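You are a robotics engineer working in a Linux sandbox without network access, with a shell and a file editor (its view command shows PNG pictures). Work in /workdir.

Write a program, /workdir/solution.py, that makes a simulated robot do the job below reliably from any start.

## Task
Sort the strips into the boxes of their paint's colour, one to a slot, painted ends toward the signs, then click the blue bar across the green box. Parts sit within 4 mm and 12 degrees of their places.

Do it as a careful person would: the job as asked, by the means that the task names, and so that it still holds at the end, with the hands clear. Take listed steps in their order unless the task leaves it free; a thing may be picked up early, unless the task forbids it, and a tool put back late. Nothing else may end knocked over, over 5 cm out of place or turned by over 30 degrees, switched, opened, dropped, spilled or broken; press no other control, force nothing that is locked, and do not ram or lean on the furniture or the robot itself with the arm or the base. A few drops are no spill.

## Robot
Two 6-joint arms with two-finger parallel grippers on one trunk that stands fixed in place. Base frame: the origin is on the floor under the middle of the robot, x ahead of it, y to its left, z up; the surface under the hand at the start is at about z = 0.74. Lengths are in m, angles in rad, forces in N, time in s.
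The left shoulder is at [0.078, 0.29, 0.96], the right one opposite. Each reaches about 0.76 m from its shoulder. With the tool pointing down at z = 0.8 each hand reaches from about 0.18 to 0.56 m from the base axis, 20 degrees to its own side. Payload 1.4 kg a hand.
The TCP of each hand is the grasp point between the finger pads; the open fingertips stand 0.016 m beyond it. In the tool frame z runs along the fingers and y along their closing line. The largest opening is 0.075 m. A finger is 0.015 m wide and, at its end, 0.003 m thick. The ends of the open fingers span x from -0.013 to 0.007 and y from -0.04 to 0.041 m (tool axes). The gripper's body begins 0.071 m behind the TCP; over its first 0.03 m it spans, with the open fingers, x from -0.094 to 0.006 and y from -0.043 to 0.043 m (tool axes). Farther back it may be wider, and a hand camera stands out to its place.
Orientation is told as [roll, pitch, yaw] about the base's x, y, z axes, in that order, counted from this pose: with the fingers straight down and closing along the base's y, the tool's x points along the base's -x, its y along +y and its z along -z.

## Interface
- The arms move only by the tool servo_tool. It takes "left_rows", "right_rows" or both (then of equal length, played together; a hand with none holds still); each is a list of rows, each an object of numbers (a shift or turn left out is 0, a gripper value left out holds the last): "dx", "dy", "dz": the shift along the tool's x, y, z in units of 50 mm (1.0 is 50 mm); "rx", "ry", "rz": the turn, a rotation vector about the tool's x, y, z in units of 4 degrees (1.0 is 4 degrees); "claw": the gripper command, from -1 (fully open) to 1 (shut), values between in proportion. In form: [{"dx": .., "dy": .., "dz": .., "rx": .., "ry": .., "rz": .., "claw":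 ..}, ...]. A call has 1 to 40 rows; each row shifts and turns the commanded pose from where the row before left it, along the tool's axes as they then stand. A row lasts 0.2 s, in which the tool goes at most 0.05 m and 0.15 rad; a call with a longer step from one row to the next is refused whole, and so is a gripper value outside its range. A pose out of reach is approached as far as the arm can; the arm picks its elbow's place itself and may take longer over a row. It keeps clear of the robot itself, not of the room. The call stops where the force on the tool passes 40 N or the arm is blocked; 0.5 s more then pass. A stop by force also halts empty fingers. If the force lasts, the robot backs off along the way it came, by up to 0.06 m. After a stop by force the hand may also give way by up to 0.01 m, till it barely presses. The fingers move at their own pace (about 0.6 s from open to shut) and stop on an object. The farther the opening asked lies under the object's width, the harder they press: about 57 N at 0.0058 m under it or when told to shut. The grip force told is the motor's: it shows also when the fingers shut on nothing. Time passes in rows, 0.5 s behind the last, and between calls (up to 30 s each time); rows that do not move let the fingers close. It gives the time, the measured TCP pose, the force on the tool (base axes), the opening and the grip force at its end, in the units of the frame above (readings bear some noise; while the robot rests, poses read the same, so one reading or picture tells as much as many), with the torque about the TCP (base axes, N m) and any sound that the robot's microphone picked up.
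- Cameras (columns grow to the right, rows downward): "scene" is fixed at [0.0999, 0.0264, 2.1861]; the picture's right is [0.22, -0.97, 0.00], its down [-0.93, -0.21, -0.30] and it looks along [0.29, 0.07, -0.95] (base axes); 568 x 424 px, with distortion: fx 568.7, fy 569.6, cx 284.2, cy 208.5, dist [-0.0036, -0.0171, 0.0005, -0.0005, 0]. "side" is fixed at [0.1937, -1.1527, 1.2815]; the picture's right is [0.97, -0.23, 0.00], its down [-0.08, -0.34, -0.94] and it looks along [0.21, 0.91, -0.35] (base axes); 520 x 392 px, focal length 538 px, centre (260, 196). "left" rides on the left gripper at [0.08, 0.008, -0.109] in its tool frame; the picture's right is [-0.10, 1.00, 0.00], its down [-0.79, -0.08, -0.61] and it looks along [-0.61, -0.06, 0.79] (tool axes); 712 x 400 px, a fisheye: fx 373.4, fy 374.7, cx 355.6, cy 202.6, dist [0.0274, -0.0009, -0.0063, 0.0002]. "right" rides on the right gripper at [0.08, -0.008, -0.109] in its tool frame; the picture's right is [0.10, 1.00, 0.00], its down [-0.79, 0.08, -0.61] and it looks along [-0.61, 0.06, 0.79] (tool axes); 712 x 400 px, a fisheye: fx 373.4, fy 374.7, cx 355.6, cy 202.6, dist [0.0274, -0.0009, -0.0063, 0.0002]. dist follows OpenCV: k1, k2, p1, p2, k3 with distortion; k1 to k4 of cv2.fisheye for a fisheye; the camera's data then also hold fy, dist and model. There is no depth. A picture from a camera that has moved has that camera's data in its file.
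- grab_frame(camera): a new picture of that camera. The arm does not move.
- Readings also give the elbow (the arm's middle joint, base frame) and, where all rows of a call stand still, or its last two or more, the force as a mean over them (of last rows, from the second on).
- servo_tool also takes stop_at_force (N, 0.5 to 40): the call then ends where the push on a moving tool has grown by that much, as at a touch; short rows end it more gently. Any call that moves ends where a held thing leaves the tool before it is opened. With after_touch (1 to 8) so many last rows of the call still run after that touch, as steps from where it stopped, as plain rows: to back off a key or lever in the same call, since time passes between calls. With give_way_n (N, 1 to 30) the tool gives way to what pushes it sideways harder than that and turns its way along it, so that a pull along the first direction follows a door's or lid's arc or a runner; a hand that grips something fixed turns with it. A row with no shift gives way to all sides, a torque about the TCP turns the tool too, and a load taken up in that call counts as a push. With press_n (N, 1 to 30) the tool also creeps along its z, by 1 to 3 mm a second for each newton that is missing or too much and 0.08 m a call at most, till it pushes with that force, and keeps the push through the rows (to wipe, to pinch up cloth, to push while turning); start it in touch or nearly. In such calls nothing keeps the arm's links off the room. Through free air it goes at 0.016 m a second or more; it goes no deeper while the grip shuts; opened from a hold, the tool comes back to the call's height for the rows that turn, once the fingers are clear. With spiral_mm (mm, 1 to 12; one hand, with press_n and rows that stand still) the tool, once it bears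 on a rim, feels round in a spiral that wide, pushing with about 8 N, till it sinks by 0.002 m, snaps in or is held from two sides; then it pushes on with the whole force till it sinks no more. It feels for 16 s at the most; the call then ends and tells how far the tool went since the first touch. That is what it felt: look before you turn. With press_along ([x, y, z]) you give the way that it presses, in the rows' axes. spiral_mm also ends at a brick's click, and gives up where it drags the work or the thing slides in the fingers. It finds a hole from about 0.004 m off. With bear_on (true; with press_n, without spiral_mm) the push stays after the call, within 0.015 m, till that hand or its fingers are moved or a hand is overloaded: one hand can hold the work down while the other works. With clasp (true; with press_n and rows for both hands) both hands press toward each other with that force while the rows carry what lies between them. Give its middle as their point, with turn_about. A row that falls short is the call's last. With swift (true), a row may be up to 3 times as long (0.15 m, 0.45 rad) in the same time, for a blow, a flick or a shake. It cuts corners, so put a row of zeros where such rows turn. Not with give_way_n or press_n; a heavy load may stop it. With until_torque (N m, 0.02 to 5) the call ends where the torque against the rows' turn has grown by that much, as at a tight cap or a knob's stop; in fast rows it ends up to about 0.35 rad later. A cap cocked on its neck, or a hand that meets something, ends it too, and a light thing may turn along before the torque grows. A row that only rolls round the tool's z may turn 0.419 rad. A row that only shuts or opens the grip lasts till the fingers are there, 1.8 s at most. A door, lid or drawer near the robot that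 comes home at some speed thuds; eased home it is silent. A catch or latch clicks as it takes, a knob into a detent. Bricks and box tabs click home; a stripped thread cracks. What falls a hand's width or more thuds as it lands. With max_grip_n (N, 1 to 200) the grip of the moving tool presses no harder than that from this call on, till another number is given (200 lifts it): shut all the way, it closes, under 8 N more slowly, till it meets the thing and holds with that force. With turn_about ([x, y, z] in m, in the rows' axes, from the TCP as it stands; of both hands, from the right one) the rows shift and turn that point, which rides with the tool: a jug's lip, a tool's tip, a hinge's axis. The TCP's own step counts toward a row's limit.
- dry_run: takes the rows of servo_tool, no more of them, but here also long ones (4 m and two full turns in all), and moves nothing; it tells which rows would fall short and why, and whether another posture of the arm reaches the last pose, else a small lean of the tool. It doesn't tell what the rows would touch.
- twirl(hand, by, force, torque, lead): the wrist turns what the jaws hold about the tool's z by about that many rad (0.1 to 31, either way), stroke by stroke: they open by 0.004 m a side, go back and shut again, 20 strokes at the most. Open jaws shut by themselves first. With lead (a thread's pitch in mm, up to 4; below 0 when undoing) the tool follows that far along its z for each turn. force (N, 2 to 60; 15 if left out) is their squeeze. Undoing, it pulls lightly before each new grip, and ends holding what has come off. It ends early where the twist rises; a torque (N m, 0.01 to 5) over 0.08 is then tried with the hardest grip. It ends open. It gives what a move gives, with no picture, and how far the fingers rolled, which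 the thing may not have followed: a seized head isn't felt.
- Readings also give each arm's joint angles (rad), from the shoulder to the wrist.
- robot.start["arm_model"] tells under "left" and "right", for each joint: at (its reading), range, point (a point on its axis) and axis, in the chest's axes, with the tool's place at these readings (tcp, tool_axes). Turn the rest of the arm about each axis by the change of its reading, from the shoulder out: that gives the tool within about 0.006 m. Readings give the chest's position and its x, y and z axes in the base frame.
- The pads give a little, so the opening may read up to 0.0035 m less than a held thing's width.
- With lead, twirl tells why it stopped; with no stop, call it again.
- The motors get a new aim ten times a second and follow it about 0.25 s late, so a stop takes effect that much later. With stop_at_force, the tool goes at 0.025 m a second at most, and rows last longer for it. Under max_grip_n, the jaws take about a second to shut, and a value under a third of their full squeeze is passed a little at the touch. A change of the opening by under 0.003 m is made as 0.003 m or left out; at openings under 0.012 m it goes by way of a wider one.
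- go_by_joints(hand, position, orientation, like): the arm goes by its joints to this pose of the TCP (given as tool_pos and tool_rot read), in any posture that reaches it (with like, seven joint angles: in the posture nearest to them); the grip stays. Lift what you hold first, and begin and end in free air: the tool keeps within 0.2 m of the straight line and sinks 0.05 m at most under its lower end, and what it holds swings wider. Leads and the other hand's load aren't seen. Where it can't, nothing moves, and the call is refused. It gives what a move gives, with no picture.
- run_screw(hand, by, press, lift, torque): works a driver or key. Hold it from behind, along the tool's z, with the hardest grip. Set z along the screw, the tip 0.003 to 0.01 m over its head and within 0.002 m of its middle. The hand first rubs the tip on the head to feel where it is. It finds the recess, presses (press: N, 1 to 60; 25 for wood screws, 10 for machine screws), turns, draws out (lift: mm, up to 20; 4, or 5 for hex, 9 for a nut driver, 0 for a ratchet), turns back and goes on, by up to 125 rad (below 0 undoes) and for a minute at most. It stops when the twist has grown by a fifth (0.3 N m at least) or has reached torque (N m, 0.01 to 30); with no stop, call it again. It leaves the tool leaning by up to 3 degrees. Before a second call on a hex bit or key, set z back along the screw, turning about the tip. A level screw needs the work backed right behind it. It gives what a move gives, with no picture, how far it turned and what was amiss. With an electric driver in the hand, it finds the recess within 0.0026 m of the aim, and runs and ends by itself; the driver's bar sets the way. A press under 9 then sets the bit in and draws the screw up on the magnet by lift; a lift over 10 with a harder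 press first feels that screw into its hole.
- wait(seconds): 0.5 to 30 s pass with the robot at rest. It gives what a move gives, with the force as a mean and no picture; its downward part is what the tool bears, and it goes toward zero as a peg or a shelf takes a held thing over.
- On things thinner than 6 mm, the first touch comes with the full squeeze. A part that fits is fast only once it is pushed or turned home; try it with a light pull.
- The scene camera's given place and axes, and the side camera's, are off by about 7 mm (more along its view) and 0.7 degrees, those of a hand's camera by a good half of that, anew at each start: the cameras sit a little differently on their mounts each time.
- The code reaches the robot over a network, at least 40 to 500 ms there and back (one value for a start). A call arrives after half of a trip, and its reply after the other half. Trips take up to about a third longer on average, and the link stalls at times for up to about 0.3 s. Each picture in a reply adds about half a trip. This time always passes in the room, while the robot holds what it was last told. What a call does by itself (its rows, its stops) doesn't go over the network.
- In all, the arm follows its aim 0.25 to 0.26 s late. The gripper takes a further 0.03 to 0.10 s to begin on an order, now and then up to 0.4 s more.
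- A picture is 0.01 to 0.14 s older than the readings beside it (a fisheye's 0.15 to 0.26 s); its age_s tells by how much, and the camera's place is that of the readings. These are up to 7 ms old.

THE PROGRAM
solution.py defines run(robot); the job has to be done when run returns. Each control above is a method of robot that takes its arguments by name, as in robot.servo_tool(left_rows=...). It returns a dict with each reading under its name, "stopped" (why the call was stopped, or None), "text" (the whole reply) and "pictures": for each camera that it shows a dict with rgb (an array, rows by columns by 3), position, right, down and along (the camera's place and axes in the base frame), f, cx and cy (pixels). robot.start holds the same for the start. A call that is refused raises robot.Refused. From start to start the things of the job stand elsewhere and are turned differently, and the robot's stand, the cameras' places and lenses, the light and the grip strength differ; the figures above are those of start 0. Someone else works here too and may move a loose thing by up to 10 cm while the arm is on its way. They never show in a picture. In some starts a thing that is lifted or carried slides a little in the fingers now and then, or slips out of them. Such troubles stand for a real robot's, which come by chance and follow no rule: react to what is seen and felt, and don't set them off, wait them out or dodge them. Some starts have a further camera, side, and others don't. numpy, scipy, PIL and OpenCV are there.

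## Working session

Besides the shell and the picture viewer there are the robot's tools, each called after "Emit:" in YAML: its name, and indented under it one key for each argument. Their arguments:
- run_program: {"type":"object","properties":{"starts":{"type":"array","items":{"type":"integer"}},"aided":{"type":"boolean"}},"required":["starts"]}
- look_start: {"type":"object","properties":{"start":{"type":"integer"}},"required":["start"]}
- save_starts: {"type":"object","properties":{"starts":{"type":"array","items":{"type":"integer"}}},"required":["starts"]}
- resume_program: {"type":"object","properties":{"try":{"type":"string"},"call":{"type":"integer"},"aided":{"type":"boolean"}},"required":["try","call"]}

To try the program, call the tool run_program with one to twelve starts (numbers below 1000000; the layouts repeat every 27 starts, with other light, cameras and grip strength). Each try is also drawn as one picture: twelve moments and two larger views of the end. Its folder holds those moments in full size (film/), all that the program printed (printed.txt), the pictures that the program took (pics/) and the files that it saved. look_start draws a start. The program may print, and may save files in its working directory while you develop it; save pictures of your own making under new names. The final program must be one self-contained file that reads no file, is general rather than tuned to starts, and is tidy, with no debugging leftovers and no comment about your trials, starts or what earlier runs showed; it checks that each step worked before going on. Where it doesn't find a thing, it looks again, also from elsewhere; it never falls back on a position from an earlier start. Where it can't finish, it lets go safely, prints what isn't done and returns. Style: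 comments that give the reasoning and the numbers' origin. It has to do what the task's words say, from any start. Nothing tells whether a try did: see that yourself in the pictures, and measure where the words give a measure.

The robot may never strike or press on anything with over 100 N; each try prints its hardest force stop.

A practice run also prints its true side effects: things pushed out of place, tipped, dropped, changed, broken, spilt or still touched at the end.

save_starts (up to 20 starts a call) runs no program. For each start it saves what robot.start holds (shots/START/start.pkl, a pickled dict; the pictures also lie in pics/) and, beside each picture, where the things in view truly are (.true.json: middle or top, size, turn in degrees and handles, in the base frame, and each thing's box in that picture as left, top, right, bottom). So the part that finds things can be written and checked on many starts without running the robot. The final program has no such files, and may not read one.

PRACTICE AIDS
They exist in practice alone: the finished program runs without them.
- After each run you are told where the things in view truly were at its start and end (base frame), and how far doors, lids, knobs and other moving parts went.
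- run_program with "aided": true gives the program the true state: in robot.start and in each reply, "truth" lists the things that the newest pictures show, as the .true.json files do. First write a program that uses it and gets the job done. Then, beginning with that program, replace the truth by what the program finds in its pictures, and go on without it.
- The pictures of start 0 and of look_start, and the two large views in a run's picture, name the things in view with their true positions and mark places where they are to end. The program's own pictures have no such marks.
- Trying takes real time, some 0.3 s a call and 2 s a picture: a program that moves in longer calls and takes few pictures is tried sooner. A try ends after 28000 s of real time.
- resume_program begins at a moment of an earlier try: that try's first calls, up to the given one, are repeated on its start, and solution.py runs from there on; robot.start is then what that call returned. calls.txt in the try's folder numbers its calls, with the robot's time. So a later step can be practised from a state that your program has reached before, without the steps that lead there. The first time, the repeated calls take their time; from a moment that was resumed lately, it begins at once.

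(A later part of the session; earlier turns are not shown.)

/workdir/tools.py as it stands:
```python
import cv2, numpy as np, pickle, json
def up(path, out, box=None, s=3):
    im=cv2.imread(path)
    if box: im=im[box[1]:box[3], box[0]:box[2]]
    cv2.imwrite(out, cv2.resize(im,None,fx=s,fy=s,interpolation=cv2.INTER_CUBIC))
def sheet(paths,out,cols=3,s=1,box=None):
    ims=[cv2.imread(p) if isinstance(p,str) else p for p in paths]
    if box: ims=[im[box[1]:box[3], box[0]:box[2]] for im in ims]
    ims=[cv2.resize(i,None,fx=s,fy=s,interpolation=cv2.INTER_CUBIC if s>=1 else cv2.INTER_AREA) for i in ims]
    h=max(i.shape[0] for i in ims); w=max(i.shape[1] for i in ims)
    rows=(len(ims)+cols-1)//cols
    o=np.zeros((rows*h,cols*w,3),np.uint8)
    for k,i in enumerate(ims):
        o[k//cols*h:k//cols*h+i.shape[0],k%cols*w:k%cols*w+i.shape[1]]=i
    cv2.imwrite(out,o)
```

View /workdir/v/a.png

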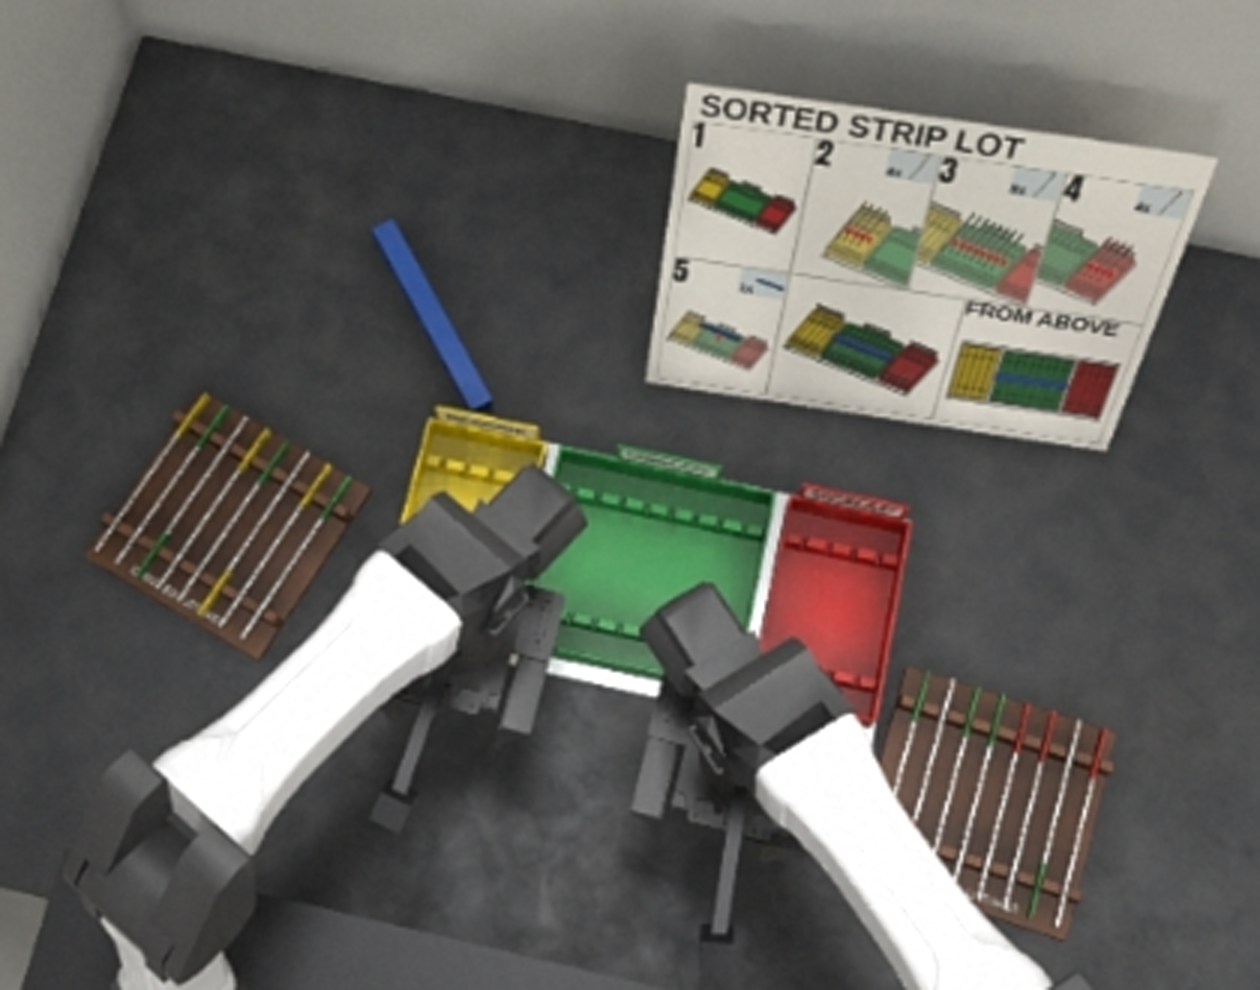

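View /workdir/v/b.png

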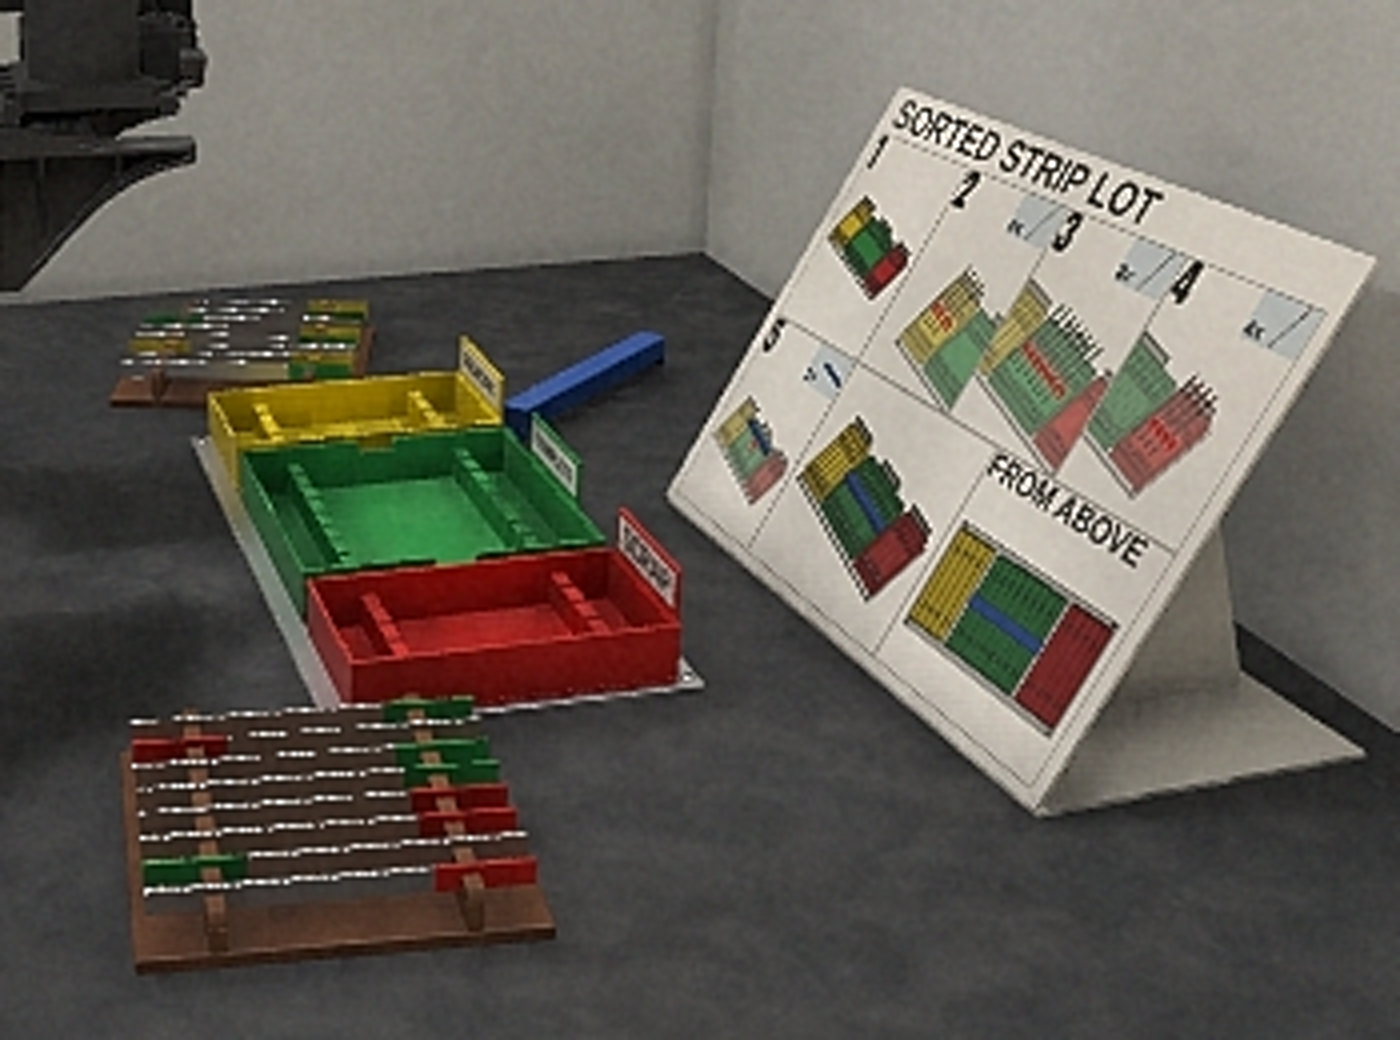

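View /workdir/v/c.png

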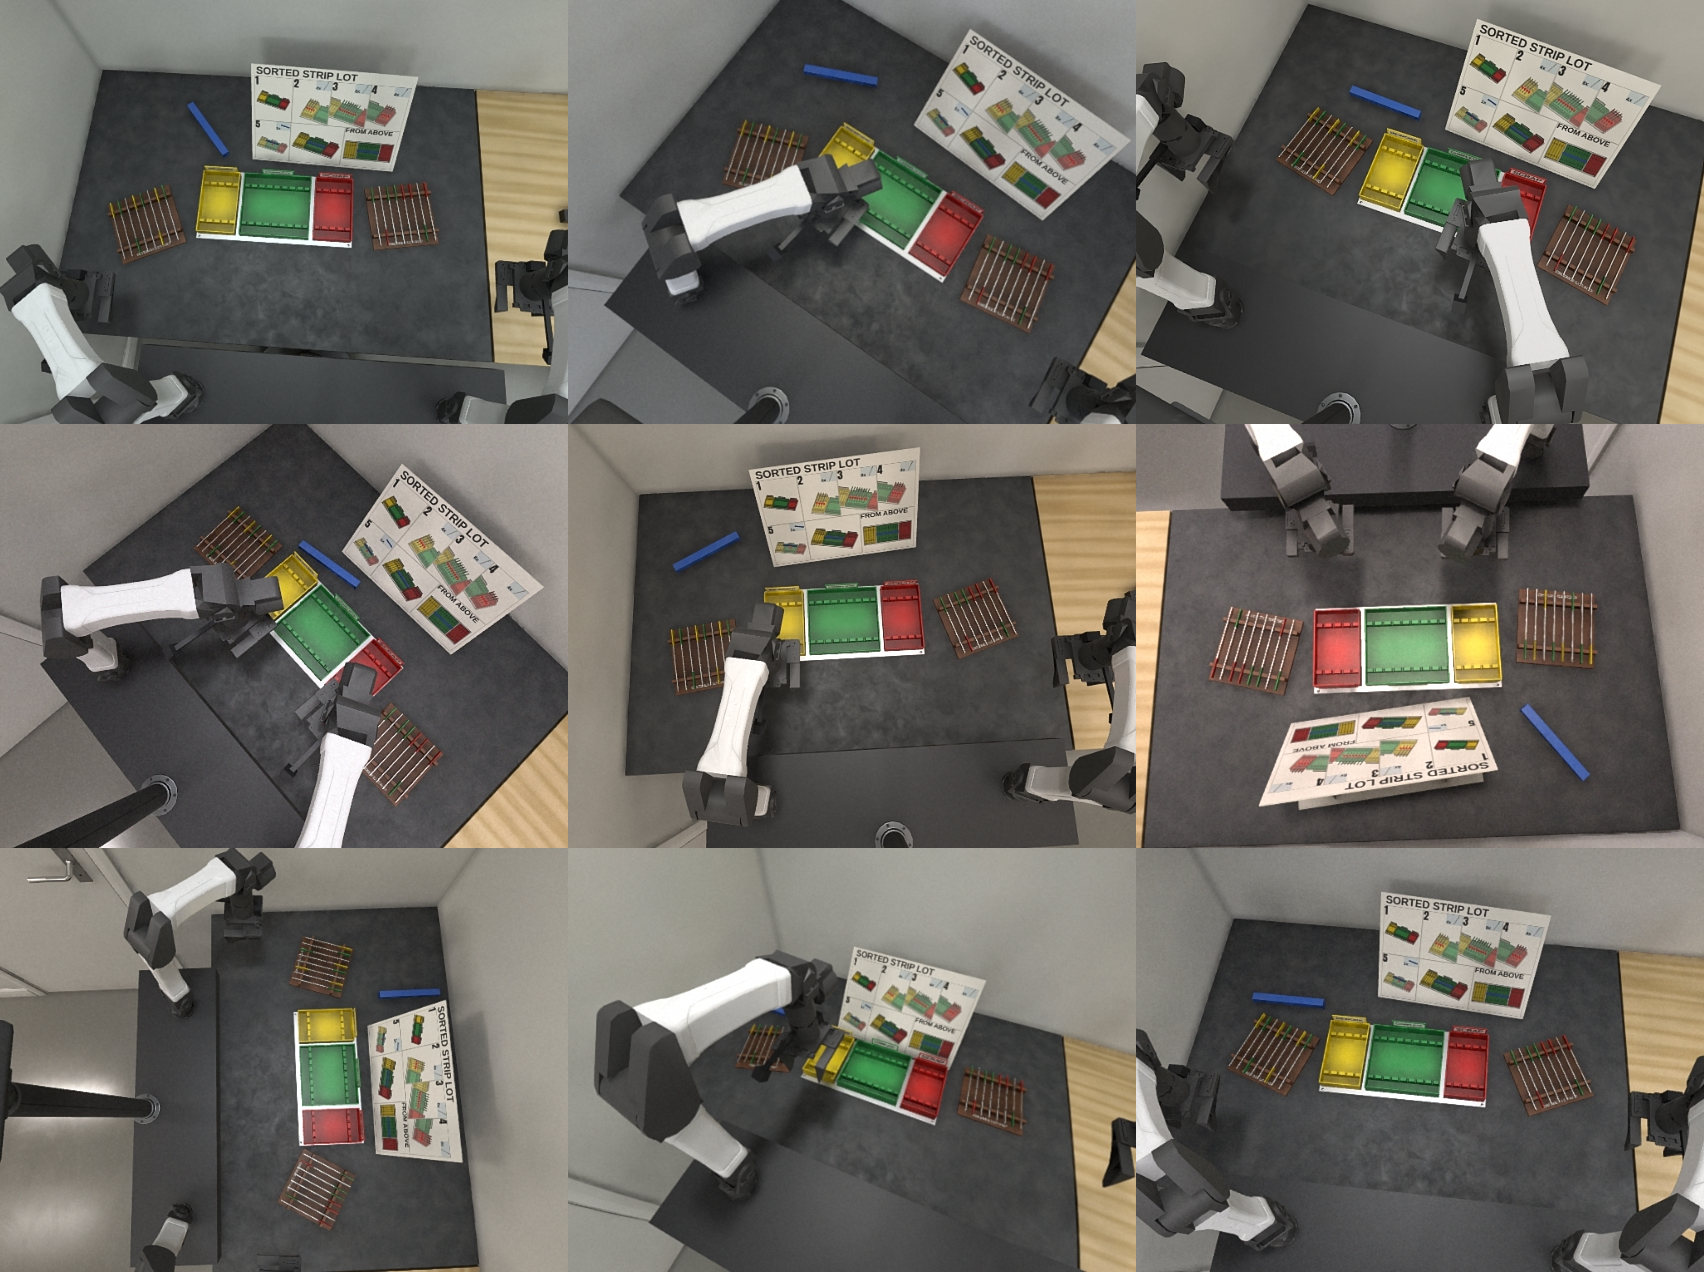

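```bash
cd /workdir; python3 -c "
from tools import *
sheet([f'shots/{i}/pics/000_scene.png' for i in range(10,19)],'v/a.png',3)
sheet([f'shots/{i}/pics/000_scene.png' for i in range(19,27)],'v/b.png',3)
np.set_printoptions(precision=3,suppress=True,linewidth=200)
for i in range(27):
    d=pickle.load(open(f'shots/{i}/start.pkl','rb'))
    th={}
    for c in d['pictures']:
        for t in json.load(open(f'shots/{i}/pics/000_{c}.true.json'))['things']:
            th[(t['name'],tuple(t['centre']))]=t
    th=sorted(th.values(),key=lambda t:-t['centre'][1])
    st=[t for t in th if 'strip' in t['name']]
    L=[t for t in st if t['centre'][1]>0];R=[t for t in st if t['centre'][1]<0]
    f=lambda L:''.join((t['name'][0].upper() if np.sin(np.radians(t['yaw']))<0 else t['name'][0]) for t in L)
    print(i,f(L),np.mean([t['centre'] for t in L],0),L[0]['yaw']%180-90,f(R),np.mean([t['centre'] for t in R],0),R[0]['yaw']%180-90,[ (t['name'],t['centre'],t['size']) for t in th if 'strip' not in t['name']])
    s=d['pictures']['scene']
    print('     ',list(d['pictures']),s['position'],s['f'],s['rgb'].shape, d['left_tool_pos'],d['left_tool_rot'],d['right_tool_pos'],d['right_tool_rot'],d['chest position'], d['pictures']['left']['f'],d['pictures']['left']['rgb'].shape)
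"
```

```text
0 YGgYGyYG [0.476 0.412 0.766] -18.0 GrGGRRgR [ 0.381 -0.282  0.766] -6.0 []
      ['scene', 'right', 'left', 'side'] [0.1   0.026 2.186] 568.7 (424, 568, 3) [0.3018, 0.1437, 0.9847] [-0.008, -0.003, -0.011] [0.2695, -0.0523, 0.984] [0.002, -0.007, 0.008] [0.0, 0.0, 0.96] 373.4 (400, 712, 3)
1 YGgYGyYG [0.489 0.509 0.766] 24.0 GrGGRRgR [ 0.559 -0.221  0.766] 9.0 []
      ['scene', 'right', 'left', 'side'] [0.213 0.074 1.917] 425.5 (424, 568, 3) [0.212, 0.5122, 0.9837] [0.002, 0.005, 0.01] [0.2937, -0.4029, 0.9822] [-0.005, 0.014, -0.009] [-0.0, -0.0001, 0.96] 373.4 (400, 712, 3)
2 YGgYGyYG [0.42  0.376 0.766] 20.0 GrGGRRgR [ 0.498 -0.318  0.766] 8.0 []
      ['scene', 'right', 'left', 'side'] [ 0.195 -0.037  1.908] 464.6 (424, 568, 3) [0.3119, 0.1197, 0.9841] [-0.01, -0.003, -0.011] [0.269, -0.4466, 0.9834] [-0.007, 0.005, -0.011] [0.0, -0.0001, 0.9601] 373.4 (400, 712, 3)
3 YGgYGyYG [0.516 0.298 0.766] -13.0 GrGGRRgR [ 0.476 -0.422  0.766] -11.0 []
      ['scene', 'right', 'left', 'side'] [ 0.131 -0.112  1.825] 442.3 (424, 568, 3) [0.2765, 0.4346, 0.9806] [0.005, 0.012, 0.008] [0.3026, -0.1421, 0.9842] [0.009, -0.003, 0.01] [0.0, -0.0, 0.9601] 373.4 (400, 712, 3)
4 YGgYGyYG [0.508 0.39  0.766] 5.0 GrGGRRgR [ 0.434 -0.32   0.766] 2.0 []
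      ['scene', 'right', 'left', 'side'] [ 0.271 -0.081  1.84 ] 399.9 (424, 568, 3) [0.3022, 0.144, 1.0079] [-0.003, -0.007, -0.008] [0.3075, -0.1309, 0.9847] [0.009, -0.005, 0.01] [-0.0002, 0.0, 0.9599] 373.4 (400, 712, 3)
5 YGgYGyYG [0.433 0.477 0.766] 8.0 GrGGRRgR [ 0.503 -0.285  0.766] 18.0 []
      ['scene', 'right', 'left', 'side'] [0.214 0.088 1.953] 442.2 (424, 568, 3) [0.3106, 0.2472, 0.984] [0.007, -0.007, -0.007] [0.2855, -0.4169, 0.9841] [0.0, 0.01, -0.011] [0.0, 0.0, 0.9599] 373.4 (400, 712, 3)
6 YGgYGyYG [0.476 0.353 0.766] -7.0 GrGGRRgR [ 0.505 -0.372  0.766] -14.0 []
      ['scene', 'right', 'left', 'side'] [0.731 0.019 1.892] 481.5 (424, 568, 3) [0.3093, 0.1314, 0.9839] [0.003, -0.009, -0.007] [0.2945, -0.1582, 0.9843] [0.008, -0.003, 0.008] [0.0, -0.0001, 0.96] 373.4 (400, 712, 3)
7 YGgYGyYG [0.511 0.471 0.766] -18.0 GrGGRRgR [ 0.455 -0.264  0.766] -29.0 []
      ['scene', 'right', 'left', 'side'] [ 0.366 -0.041  1.917] 359.9 (424, 568, 3) [0.2249, 0.5026, 0.9829] [0.005, 0.002, 0.007] [0.2873, -0.4161, 0.9816] [-0.003, 0.01, -0.011] [0.0, 0.0001, 0.9599] 373.4 (400, 712, 3)
8 YGgYGyYG [0.472 0.521 0.766] 16.0 GrGGRRgR [ 0.559 -0.229  0.766] 0.0 []
      ['scene', 'right', 'left', 'side'] [0.027 0.029 1.492] 267.2 (424, 568, 3) [0.3007, 0.2568, 0.9838] [-0.007, -0.005, -0.009] [0.2947, -0.4003, 0.984] [-0.003, 0.01, -0.011] [0.0001, -0.0002, 0.9599] 373.4 (400, 712, 3)
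9 YGgYGyYG [0.5   0.454 0.766] -19.0 GrGGRRgR [ 0.515 -0.295  0.766] 23.0 []
      ['scene', 'right', 'left', 'side'] [0.092 0.006 1.86 ] 437.5 (424, 568, 3) [0.2336, 0.4936, 0.9834] [0.003, 0.006, 0.009] [0.2838, -0.4285, 0.9822] [-0.009, 0.002, -0.009] [-0.0, -0.0, 0.96] 373.4 (400, 712, 3)
10 YGgYGyYG [0.543 0.338 0.766] 11.0 GrGGRRgR [ 0.432 -0.322  0.766] -14.0 []
      ['scene', 'right', 'left', 'side'] [ 0.297 -0.254  1.803] 358.1 (424, 568, 3) [0.3088, 0.1269, 0.9846] [-0.01, -0.002, -0.012] [0.316, -0.109, 0.9846] [0.01, -0.004, 0.01] [-0.0, 0.0, 0.9599] 373.4 (400, 712, 3)
11 YGgYGyYG [0.398 0.309 0.766] 15.0 GrGGRRgR [ 0.438 -0.331  0.766] -8.0 []
      ['scene', 'right', 'left', 'side'] [0.725 0.05  1.846] 527.3 (424, 568, 3) [0.3203, 0.1027, 0.9843] [0.002, -0.012, -0.009] [0.291, -0.1644, 1.0286] [0.009, -0.004, 0.007] [0.0, -0.0001, 0.9601] 373.4 (400, 712, 3)
12 YGgYGyYG [0.503 0.421 0.766] 4.0 GrGGRRgR [ 0.435 -0.266  0.766] 17.0 []
      ['scene', 'right', 'left', 'side'] [-0.004 -0.13   2.195] 568.7 (424, 568, 3) [0.2318, 0.4932, 0.9836] [0.002, 0.007, 0.01] [0.268, -0.0522, 0.9847] [0.009, 0.0, 0.009] [0.0001, 0.0, 0.96] 373.4 (400, 712, 3)
13 YGgYGyYG [0.473 0.396 0.766] -2.0 GrGGRRgR [ 0.567 -0.347  0.766] 20.0 []
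      ['scene', 'right', 'left', 'side'] [0.456 0.077 1.961] 396.3 (424, 568, 3) [0.2895, 0.17, 0.9838] [0.004, -0.007, -0.012] [0.2663, -0.4493, 1.0215] [-0.007, 0.007, -0.01] [0.0, 0.0001, 0.96] 373.4 (400, 712, 3)
14 YGgYGyYG [0.466 0.385 0.766] 33.0 GrGGRRgR [ 0.583 -0.319  0.766] 10.0 []
      ['scene', 'right', 'left', 'side'] [ 0.603 -0.053  1.955] 375.3 (424, 568, 3) [0.2485, 0.4714, 1.0162] [0.009, 0.002, 0.007] [0.2695, -0.4485, 0.9836] [0.0, 0.01, -0.01] [0.0, -0.0001, 0.9598] 373.4 (400, 712, 3)
15 YGgYGyYG [0.481 0.328 0.766] 17.0 GrGGRRgR [ 0.567 -0.419  0.766] -23.0 []
      ['scene', 'right', 'left', 'side'] [0.03  0.146 2.164] 568.7 (424, 568, 3) [0.3106, 0.1217, 0.9845] [-0.012, -0.002, -0.01] [0.2452, -0.4801, 0.9829] [-0.007, 0.003, -0.011] [0.0001, -0.0001, 0.9601] 373.4 (400, 712, 3)
16 YGgYGyYG [0.423 0.343 0.766] -1.0 GrGGRRgR [ 0.528 -0.383  0.766] -9.0 []
      ['scene', 'right', 'left', 'side'] [0.719 0.029 1.914] 485.4 (424, 568, 3) [0.3073, 0.1316, 1.0103] [-0.011, -0.004, -0.01] [0.3134, -0.1163, 0.9845] [0.009, -0.005, 0.009] [-0.0, -0.0, 0.9601] 373.4 (400, 712, 3)
17 YGgYGyYG [0.431 0.321 0.766] -21.0 GrGGRRgR [ 0.512 -0.406  0.766] -15.0 []
      ['scene', 'right', 'left', 'side'] [ 0.801 -0.101  1.808] 479.2 (424, 568, 3) [0.3094, 0.133, 0.9841] [0.004, -0.012, -0.01] [0.2907, -0.1645, 1.0095] [0.007, -0.002, 0.009] [-0.0001, -0.0001, 0.96] 373.4 (400, 712, 3)
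18 YGgYGyYG [0.534 0.338 0.766] -6.0 GrGGRRgR [ 0.446 -0.371  0.766] 19.0 []
      ['scene', 'right', 'left', 'side'] [ 0.217 -0.17   1.85 ] 384.9 (424, 568, 3) [0.2636, 0.4526, 0.982] [0.005, 0.005, 0.009] [0.2969, -0.1525, 1.0243] [0.009, -0.002, 0.009] [-0.0002, -0.0, 0.9599] 373.4 (400, 712, 3)
19 YGgYGyYG [0.503 0.32  0.766] -36.0 GrGGRRgR [ 0.525 -0.422  0.766] 4.0 []
      ['scene', 'right', 'left', 'side'] [ 0.241 -0.097  1.866] 442.1 (424, 568, 3) [0.2732, 0.4375, 0.983] [0.003, 0.011, 0.009] [0.3056, -0.1342, 0.9843] [0.009, -0.002, 0.01] [0.0001, 0.0001, 0.96] 373.4 (400, 712, 3)
20 YGgYGyYG [0.475 0.314 0.766] -3.0 GrGGRRgR [ 0.482 -0.37   0.766] -19.0 []
      ['scene', 'right', 'left', 'side'] [0.244 0.255 1.832] 371.4 (424, 568, 3) [0.3182, 0.1, 0.9846] [-0.01, 0.0, -0.011] [0.2503, -0.4686, 1.0038] [-0.009, 0.002, -0.012] [-0.0, -0.0001, 0.9601] 373.4 (400, 712, 3)
21 YGgYGyYG [0.495 0.475 0.766] 32.0 GrGGRRgR [ 0.501 -0.264  0.766] 37.0 []
      ['scene', 'right', 'left', 'side'] [ 0.439 -0.123  1.922] 368.2 (424, 568, 3) [0.2251, 0.5021, 1.0269] [0.007, 0.002, 0.011] [0.2874, -0.4171, 1.0141] [-0.004, 0.01, -0.008] [0.0001, 0.0001, 0.9601] 373.4 (400, 712, 3)
22 YGgYGyYG [0.418 0.467 0.766] 7.0 GrGGRRgR [ 0.512 -0.259  0.766] 4.0 []
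      ['scene', 'right', 'left', 'side'] [0.033 0.161 2.228] 568.7 (424, 568, 3) [0.3171, 0.2384, 0.984] [0.003, -0.009, -0.009] [0.2893, -0.4163, 1.0206] [-0.007, 0.009, -0.012] [0.0001, 0.0001, 0.9599] 373.4 (400, 712, 3)
23 YGgYGyYG [0.571 0.322 0.766] 20.0 GrGGRRgR [ 0.564 -0.412  0.766] -23.0 []
      ['scene', 'right', 'left', 'side'] [ 0.343 -0.384  1.848] 380.2 (424, 568, 3) [0.2713, 0.4426, 0.9826] [0.005, 0.005, 0.009] [0.247, -0.4775, 0.9833] [-0.007, 0.002, -0.01] [-0.0002, -0.0001, 0.9601] 373.4 (400, 712, 3)
24 YGgYGyYG [0.462 0.334 0.766] -11.0 GrGGRRgR [ 0.58  -0.363  0.766] 13.0 []
      ['scene', 'right', 'left', 'side'] [0.028 0.003 1.486] 314.5 (424, 568, 3) [0.3146, 0.1141, 0.9847] [-0.007, -0.006, -0.009] [0.2567, -0.4684, 1.0095] [-0.009, 0.004, -0.009] [-0.0, 0.0001, 0.96] 373.4 (400, 712, 3)
25 YGgYGyYG [0.534 0.444 0.766] -12.0 GrGGRRgR [ 0.543 -0.298  0.766] 4.0 []
      ['scene', 'right', 'left', 'side'] [0.172 0.021 1.876] 432.2 (424, 568, 3) [0.2368, 0.4866, 0.9824] [0.007, 0.002, 0.01] [0.2774, -0.4306, 0.9818] [-0.004, 0.012, -0.012] [-0.0001, -0.0001, 0.96] 373.4 (400, 712, 3)
26 YGgYGyYG [0.461 0.444 0.766] 6.0 GrGGRRgR [ 0.474 -0.267  0.766] -2.0 []
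      ['scene', 'right', 'left', 'side'] [0.164 0.155 1.841] 412.5 (424, 568, 3) [0.3282, 0.2222, 1.0051] [0.002, -0.007, -0.01] [0.2847, -0.4207, 0.9838] [-0.003, 0.008, -0.009] [-0.0002, -0.0, 0.96] 373.4 (400, 712, 3)
```

View /workdir/v/a.png

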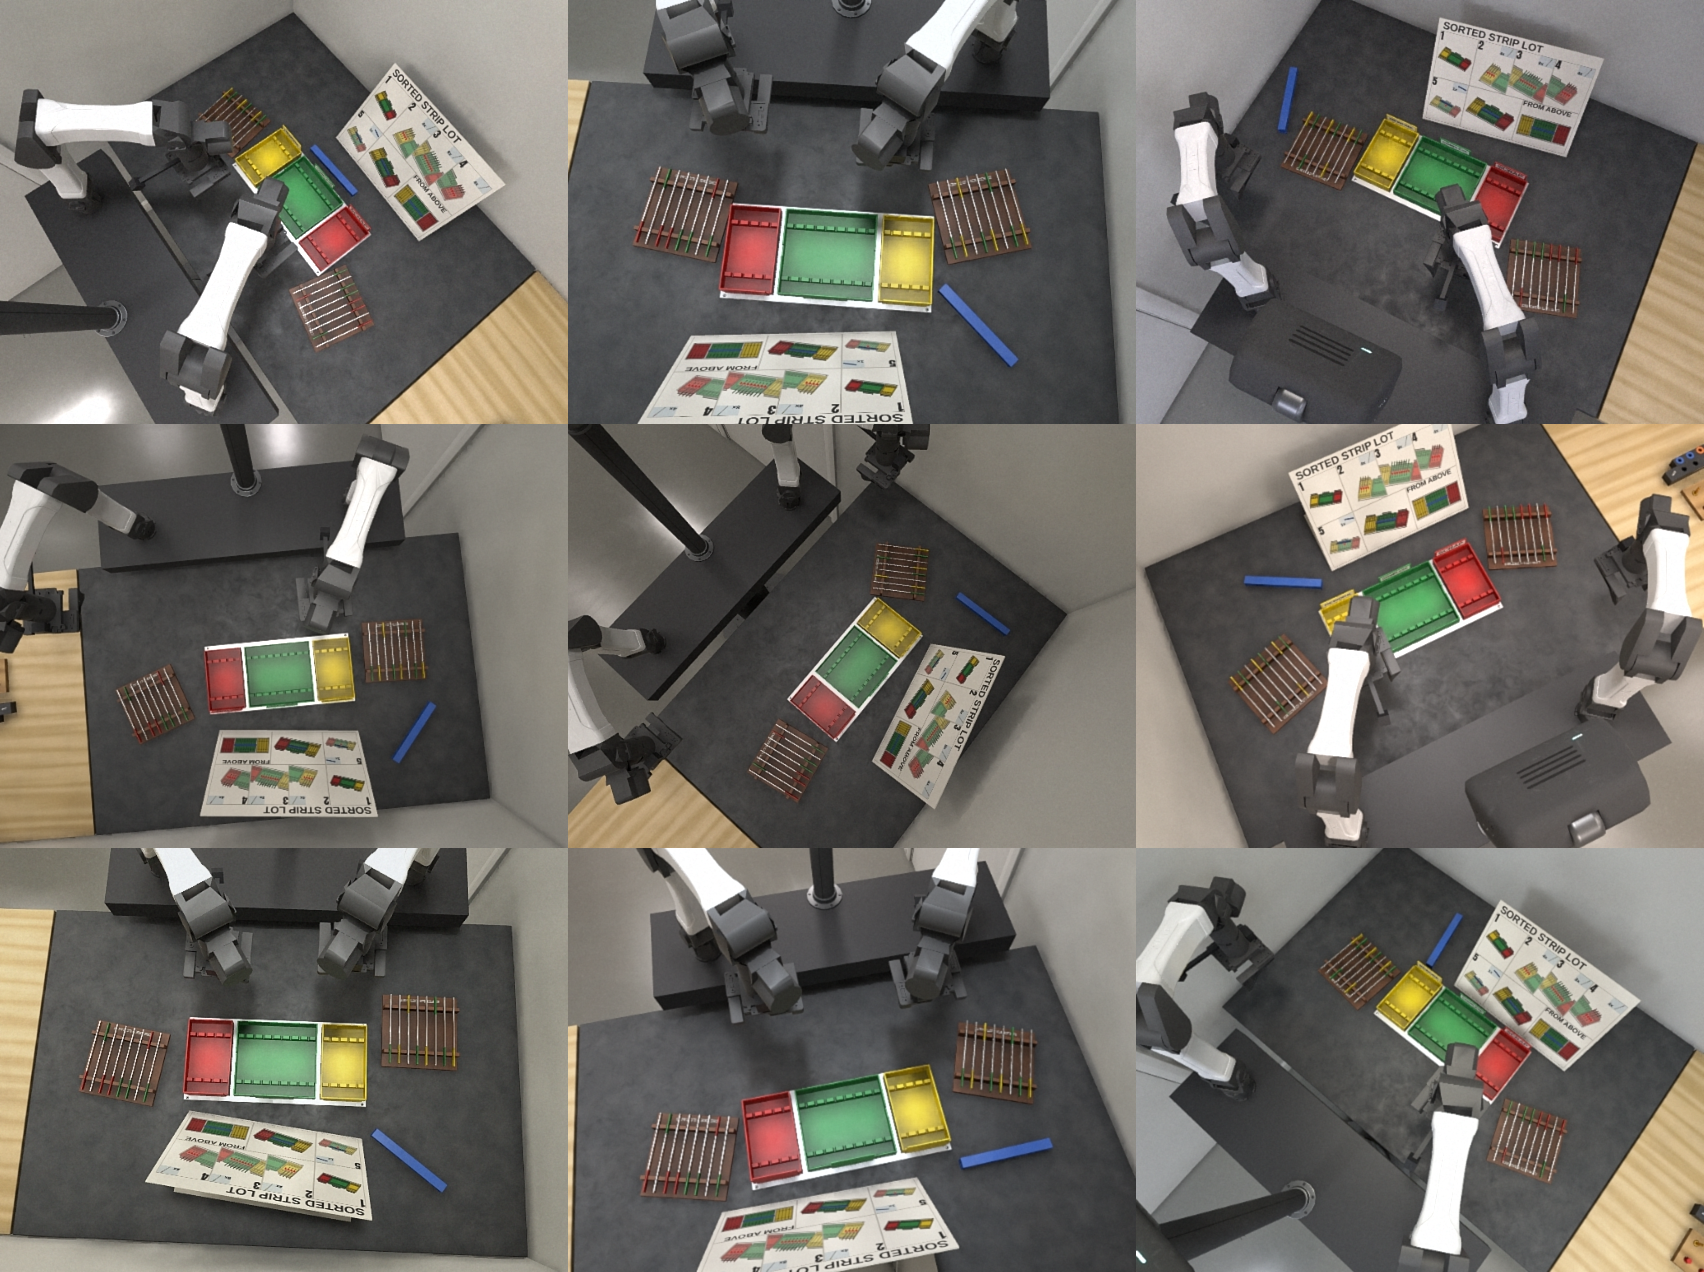

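View /workdir/v/b.png

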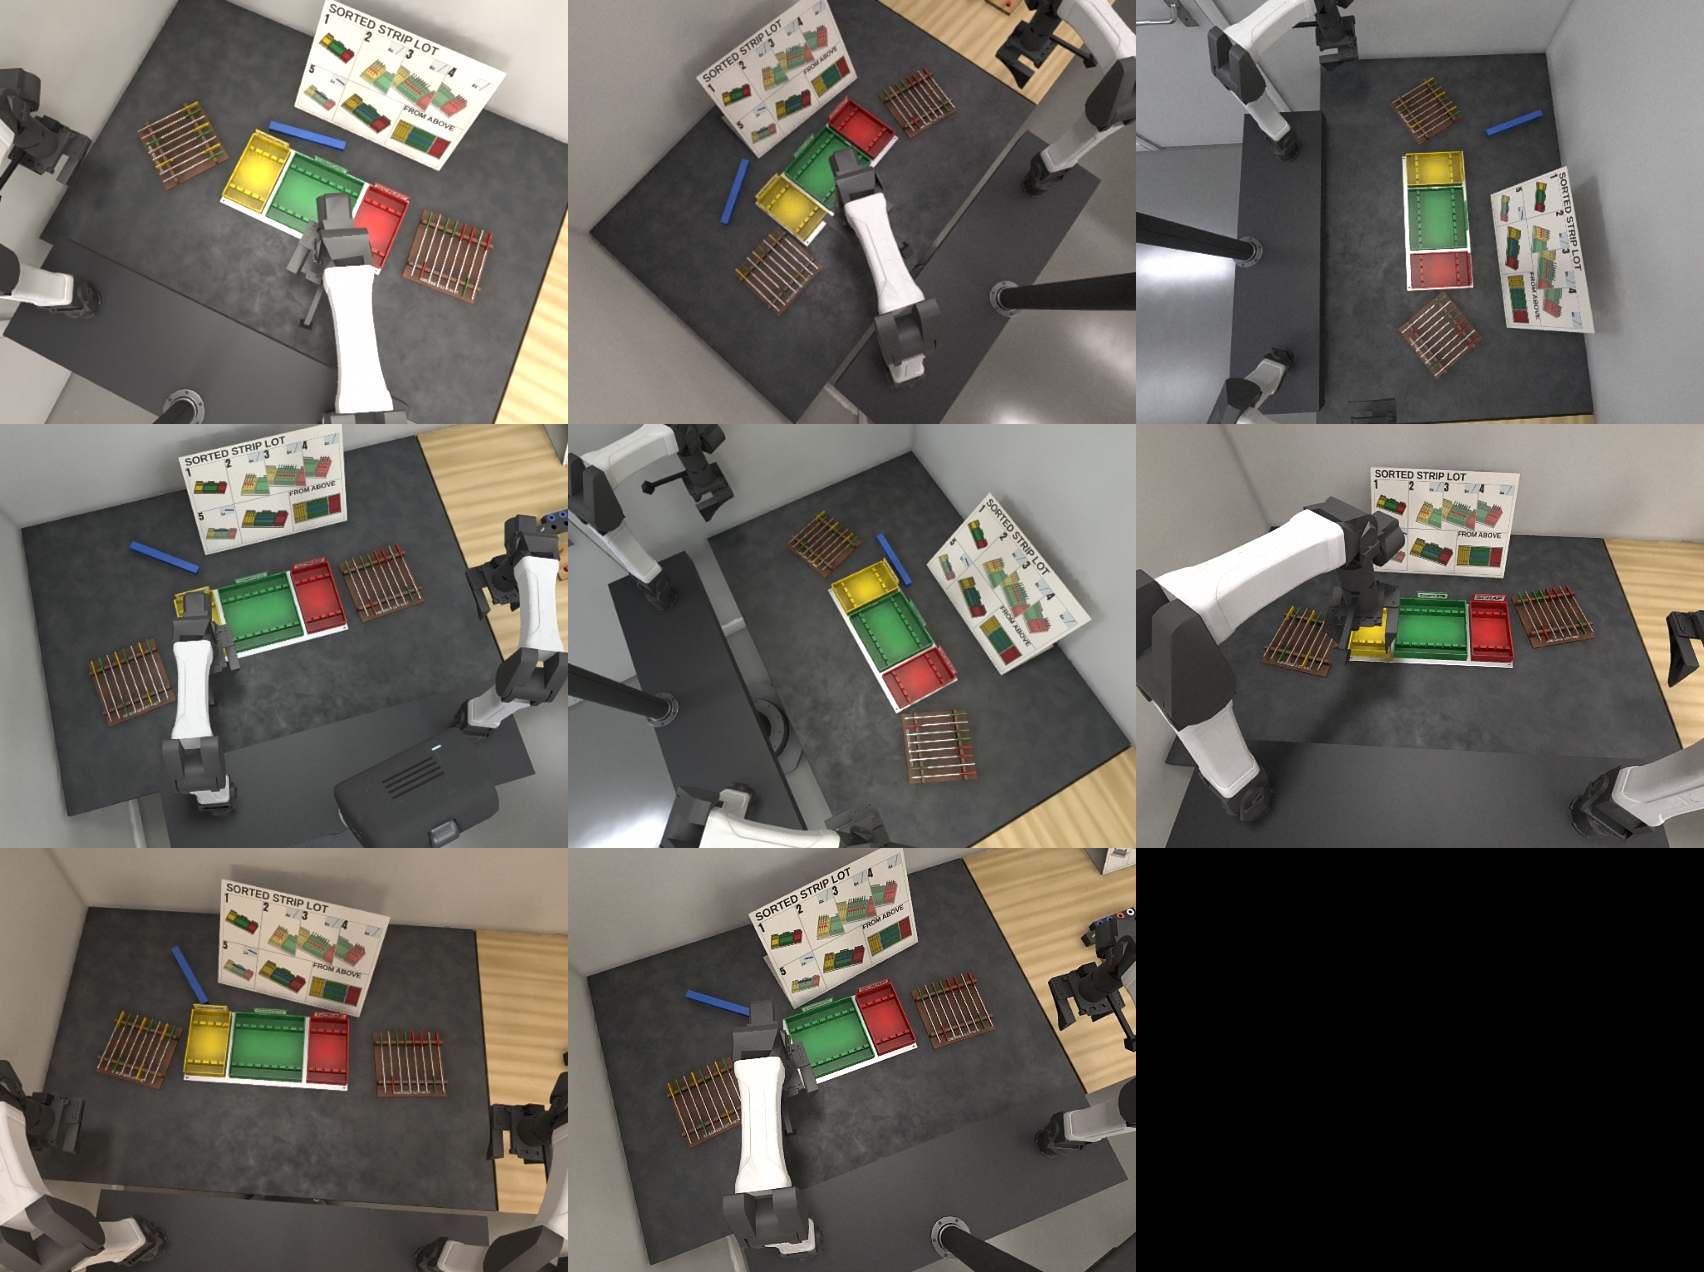

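```bash
cd /workdir; cat > solution.py <<'E'
import numpy as np, time, pickle, cv2
from scipy.spatial.transform import Rotation as Rot
np.set_printoptions(precision=4,suppress=True,linewidth=200)
R0=np.diag([-1.,1,-1])
def rot(rpy): return Rot.from_euler('xyz',rpy).as_matrix()@R0
LOG=[]
def run(robot):
    st=robot.start
    print([a for a in dir(robot) if not a.startswith('_')])
    print({k:v for k,v in st.items() if k not in('pictures','text','arm_model')})
    cur={'r':st}
    cmd={h:(np.array(st[h+'_tool_pos']),rot(st[h+'_tool_rot'])) for h in('left','right')}
    def go(h,p,rpy,claw=None,v=0.03,hold=1):
        p0,Ra=cmd[h];Rb=rot(rpy);p=np.array(p,float)
        rv=Rot.from_matrix(Ra.T@Rb).as_rotvec()
        n=int(max(1,np.ceil(np.linalg.norm(p-p0)/v),np.ceil(np.linalg.norm(rv)/0.12)))
        rows=[];R=Ra
        for i in range(n):
            d=R.T@(p-p0)/n/0.05;w=np.degrees(rv/n)/4
            r=dict(dx=d[0],dy=d[1],dz=d[2],rx=w[0],ry=w[1],rz=w[2])
            if claw is not None:r['claw']=claw
            rows.append({k:float(x) for k,x in r.items()});R=R@Rot.from_rotvec(rv/n).as_matrix()
        rows+=[{'dx':0.}]*hold
        t=time.time()
        r=robot.servo_tool(**{h+'_rows':rows})
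        cmd[h]=(p,Rb)
        print('GO',h,p,rpy,'->',r[h+'_tool_pos'],r[h+'_tool_rot'],r[h+'_force'],r[h+'_opening'],r['stopped'],list(r.get('pictures',{})),'t',r['time'],round(time.time()-t,2))
        LOG.append((h,p,rpy,r))
        return r
    r=go('right',[0.3,-0.35,0.98],[0,0,0]);print(r['text'])
    r=go('left',[0.42,0.10,0.93],[0,0,0])
    r=robot.grab_frame(camera='left');print(r['text'],list(r));LOG.append(('grab',0,0,r))
    go('left',[0.44,0.06,0.87],[0,0,0])
    go('left',[0.44,0.06,0.82],[0,0,0])
    go('left',[0.44,0.06,0.82],[0,0,0],claw=1,hold=5)
    go('left',[0.44,0.16,0.82],[0,0,0],claw=0.5,hold=5)
    go('left',[0.44,0.16,0.86],[0,0,0],claw=-1,hold=5)
    go('left',[0.46,0.10,0.84],[0,0,-1.57])
    go('left',[0.46,0.10,0.84],[0,0,0])
    go('left',[0.476,0.412,0.87],[0,0,-0.314])
    go('left',[0.476,0.412,0.82],[0,0,-0.314])
    go('left',[0.56,0.30,0.87],[0,-0.3,0])
    go('left',[0.62,0.30,0.82],[0,-0.6,-0.6])
    r=robot.dry_run(left_rows=[{'dx':-4.}]);print(r)
    r=robot.wait(seconds=0.5);print(r['text'])
    pickle.dump(LOG,open('log.pkl','wb'))
E
```

```text
(no output)
```

Emit:
run_program:
  starts: [0]
  aided: true

```text
start 0: the program ran to its end; ended at 31 s after 16 calls; force stops 0; side effects: none; picture: runs/003_start0/film.png
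truly, at the start (base frame, m): yellow-tipped strip middle [0.5, 0.486, 0.766], turned -108.0 degrees; green-tipped strip middle [0.493, 0.465, 0.766], turned -108.0 degrees; green-tipped strip middle [0.487, 0.444, 0.766], turned 72.0 degrees; yellow-tipped strip middle [0.48, 0.423, 0.766], turned -108.0 degrees; green-tipped strip middle [0.473, 0.402, 0.766], turned -108.0 degrees; yellow-tipped strip middle [0.466, 0.381, 0.766], turned 72.0 degrees; yellow-tipped strip middle [0.46, 0.36, 0.766], turned -108.0 degrees; green-tipped strip middle [0.453, 0.339, 0.766], turned -108.0 degrees; green-tipped strip middle [0.389, -0.206, 0.766], turned -96.0 degrees; red-tipped strip middle [0.386, -0.228, 0.766], turned 84.0 degrees; green-tipped strip middle [0.384, -0.25, 0.766], turned -96.0 degrees; green-tipped strip middle [0.382, -0.271, 0.766], turned -96.0 degrees; red-tipped strip middle [0.38, -0.293, 0.766], turned -96.0 degrees; red-tipped strip middle [0.378, -0.315, 0.766], turned -96.0 degrees; green-tipped strip middle [0.376, -0.337, 0.766], turned 84.0 degrees; red-tipped strip middle [0.373, -0.359, 0.766], turned -96.0 degrees
truly, at the end (base frame, m): yellow-tipped strip middle [0.5, 0.486, 0.766], turned -108.0 degrees; green-tipped strip middle [0.493, 0.465, 0.766], turned -108.0 degrees; green-tipped strip middle [0.487, 0.444, 0.766], turned 72.0 degrees; yellow-tipped strip middle [0.48, 0.423, 0.766], turned -108.0 degrees; green-tipped strip middle [0.473, 0.402, 0.766], turned -108.0 degrees; yellow-tipped strip middle [0.466, 0.381, 0.766], turned 72.0 degrees; yellow-tipped strip middle [0.46, 0.36, 0.766], turned -108.0 degrees; green-tipped strip middle [0.453, 0.339, 0.766], turned -108.0 degrees; green-tipped strip middle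 [0.389, -0.206, 0.766], turned -96.0 degrees; red-tipped strip middle [0.386, -0.228, 0.766], turned 84.0 degrees; green-tipped strip middle [0.384, -0.25, 0.766], turned -96.0 degrees; green-tipped strip middle [0.382, -0.271, 0.766], turned -96.0 degrees; red-tipped strip middle [0.38, -0.293, 0.766], turned -96.0 degrees; red-tipped strip middle [0.378, -0.315, 0.766], turned -96.0 degrees; green-tipped strip middle [0.376, -0.337, 0.766], turned 84.0 degrees; red-tipped strip middle [0.373, -0.359, 0.766], turned -96.0 degrees
012], 'yaw': -108.0, 'tilt': 0, 'foot_top_z': [0.76, 0.772]}, {'name': 'yellow-tipped strip', 'centre': [0.466, 0.381, 0.766], 'size': [0.002, 0.172, 0.012], 'yaw': 72.0, 'tilt': 0, 'foot_top_z': [0.76, 0.772]}, {'name': 'yellow-tipped strip', 'centre': [0.46, 0.36, 0.766], 'size': [0.002, 0.172, 0.012], 'yaw': -108.0, 'tilt': 0, 'foot_top_z': [0.76, 0.772]}, {'name': 'green-tipped strip', 'centre': [0.453, 0.339, 0.766], 'size': [0.002, 0.172, 0.012], 'yaw': -108.0, 'tilt': 0, 'foot_top_z': [0.76, 0.772]}, {'name': 'green-tipped strip', 'centre': [0.389, -0.206, 0.766], 'size': [0.002, 0.172, 0.012], 'yaw': -96.0, 'tilt': 0, 'foot_top_z': [0.76, 0.772]}, {'name': 'red-tipped strip', 'centre': [0.386, -0.228, 0.766], 'size': [0.002, 0.172, 0.012], 'yaw': 84.0, 'tilt': 0, 'foot_top_z': [0.76, 0.772]}, {'name': 'green-tipped strip', 'centre': [0.384, -0.25, 0.766], 'size': [0.002, 0.172, 0.012], 'yaw': -96.0, 'tilt': 0, 'foot_top_z': [0.76, 0.772]}, {'name': 'green-tipped strip', 'centre': [0.382, -0.271, 0.766], 'size': [0.002, 0.172, 0.012], 'yaw': -96.0, 'tilt': 0, 'foot_top_z': [0.76, 0.772]}, {'name': 'red-tipped strip', 'centre': [0.38, -0.293, 0.766], 'size': [0.002, 0.172, 0.012], 'yaw': -96.0, 'tilt': 0, 'foot_top_z': [0.76, 0.772]}, {'name':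 'red-tipped strip', 'centre': [0.378, -0.315, 0.766], 'size': [0.002, 0.172, 0.012], 'yaw': -96.0, 'tilt': 0, 'foot_top_z': [0.76, 0.772]}, {'name': 'green-tipped strip', 'centre': [0.376, -0.337, 0.766], 'size': [0.002, 0.172, 0.012], 'yaw': 84.0, 'tilt': 0, 'foot_top_z': [0.76, 0.772]}, {'name': 'red-tipped strip', 'centre': [0.373, -0.359, 0.766], 'size': [0.002, 0.172, 0.012], 'yaw': -96.0, 'tilt': 0, 'foot_top_z': [0.76, 0.772]}], 'pictures': {}}
time: 30.6
left_tool_pos: [0.6172, 0.3012, 0.8212]
left_tool_rot: [-0.011, -0.592, -0.584]
left_force: [-3.3, -1.7, 0.8]
left_mean force: [-4.22, -0.75, 0.32]
left_moment: [0.01, 0.03, 0.05]
left_opening: 0.0745
left_grasp_force: 0.0
left_joint angles: [-0.065, 0.946, 0.0, 1.127, 0.583, 1.218, -0.565]
left_elbow: [0.2928, 0.3149, 1.115]
right_tool_pos: [0.2991, -0.3499, 0.9809]
right_tool_rot: [-0.007, 0.0, -0.01]
right_force: [-0.4, 0.6, 0.0]
right_mean force: [-0.37, 0.22, -0.23]
right_moment: [-0.01, -0.03, -0.03]
right_opening: 0.0751
right_grasp_force: 0.0
right_joint angles: [-0.173, 0.058, 0.0, 1.763, 1.321, 1.578, -0.162]
right_elbow: [0.0951, -0.3061, 1.2239]
chest position: [0.0, 0.0, 0.96]
chest axes: [[1.0, 0.0, 0.0], [0.0, 1.0, 0.0], [0.0, 0.0, 1.0]]
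```

```bash
cd /workdir; find . -newer solution.py -type f | grep -v shots | head -100
```

```text
./runs/003_start0/solution.py
./runs/003_start0/printed.txt
./runs/003_start0/log.pkl
```

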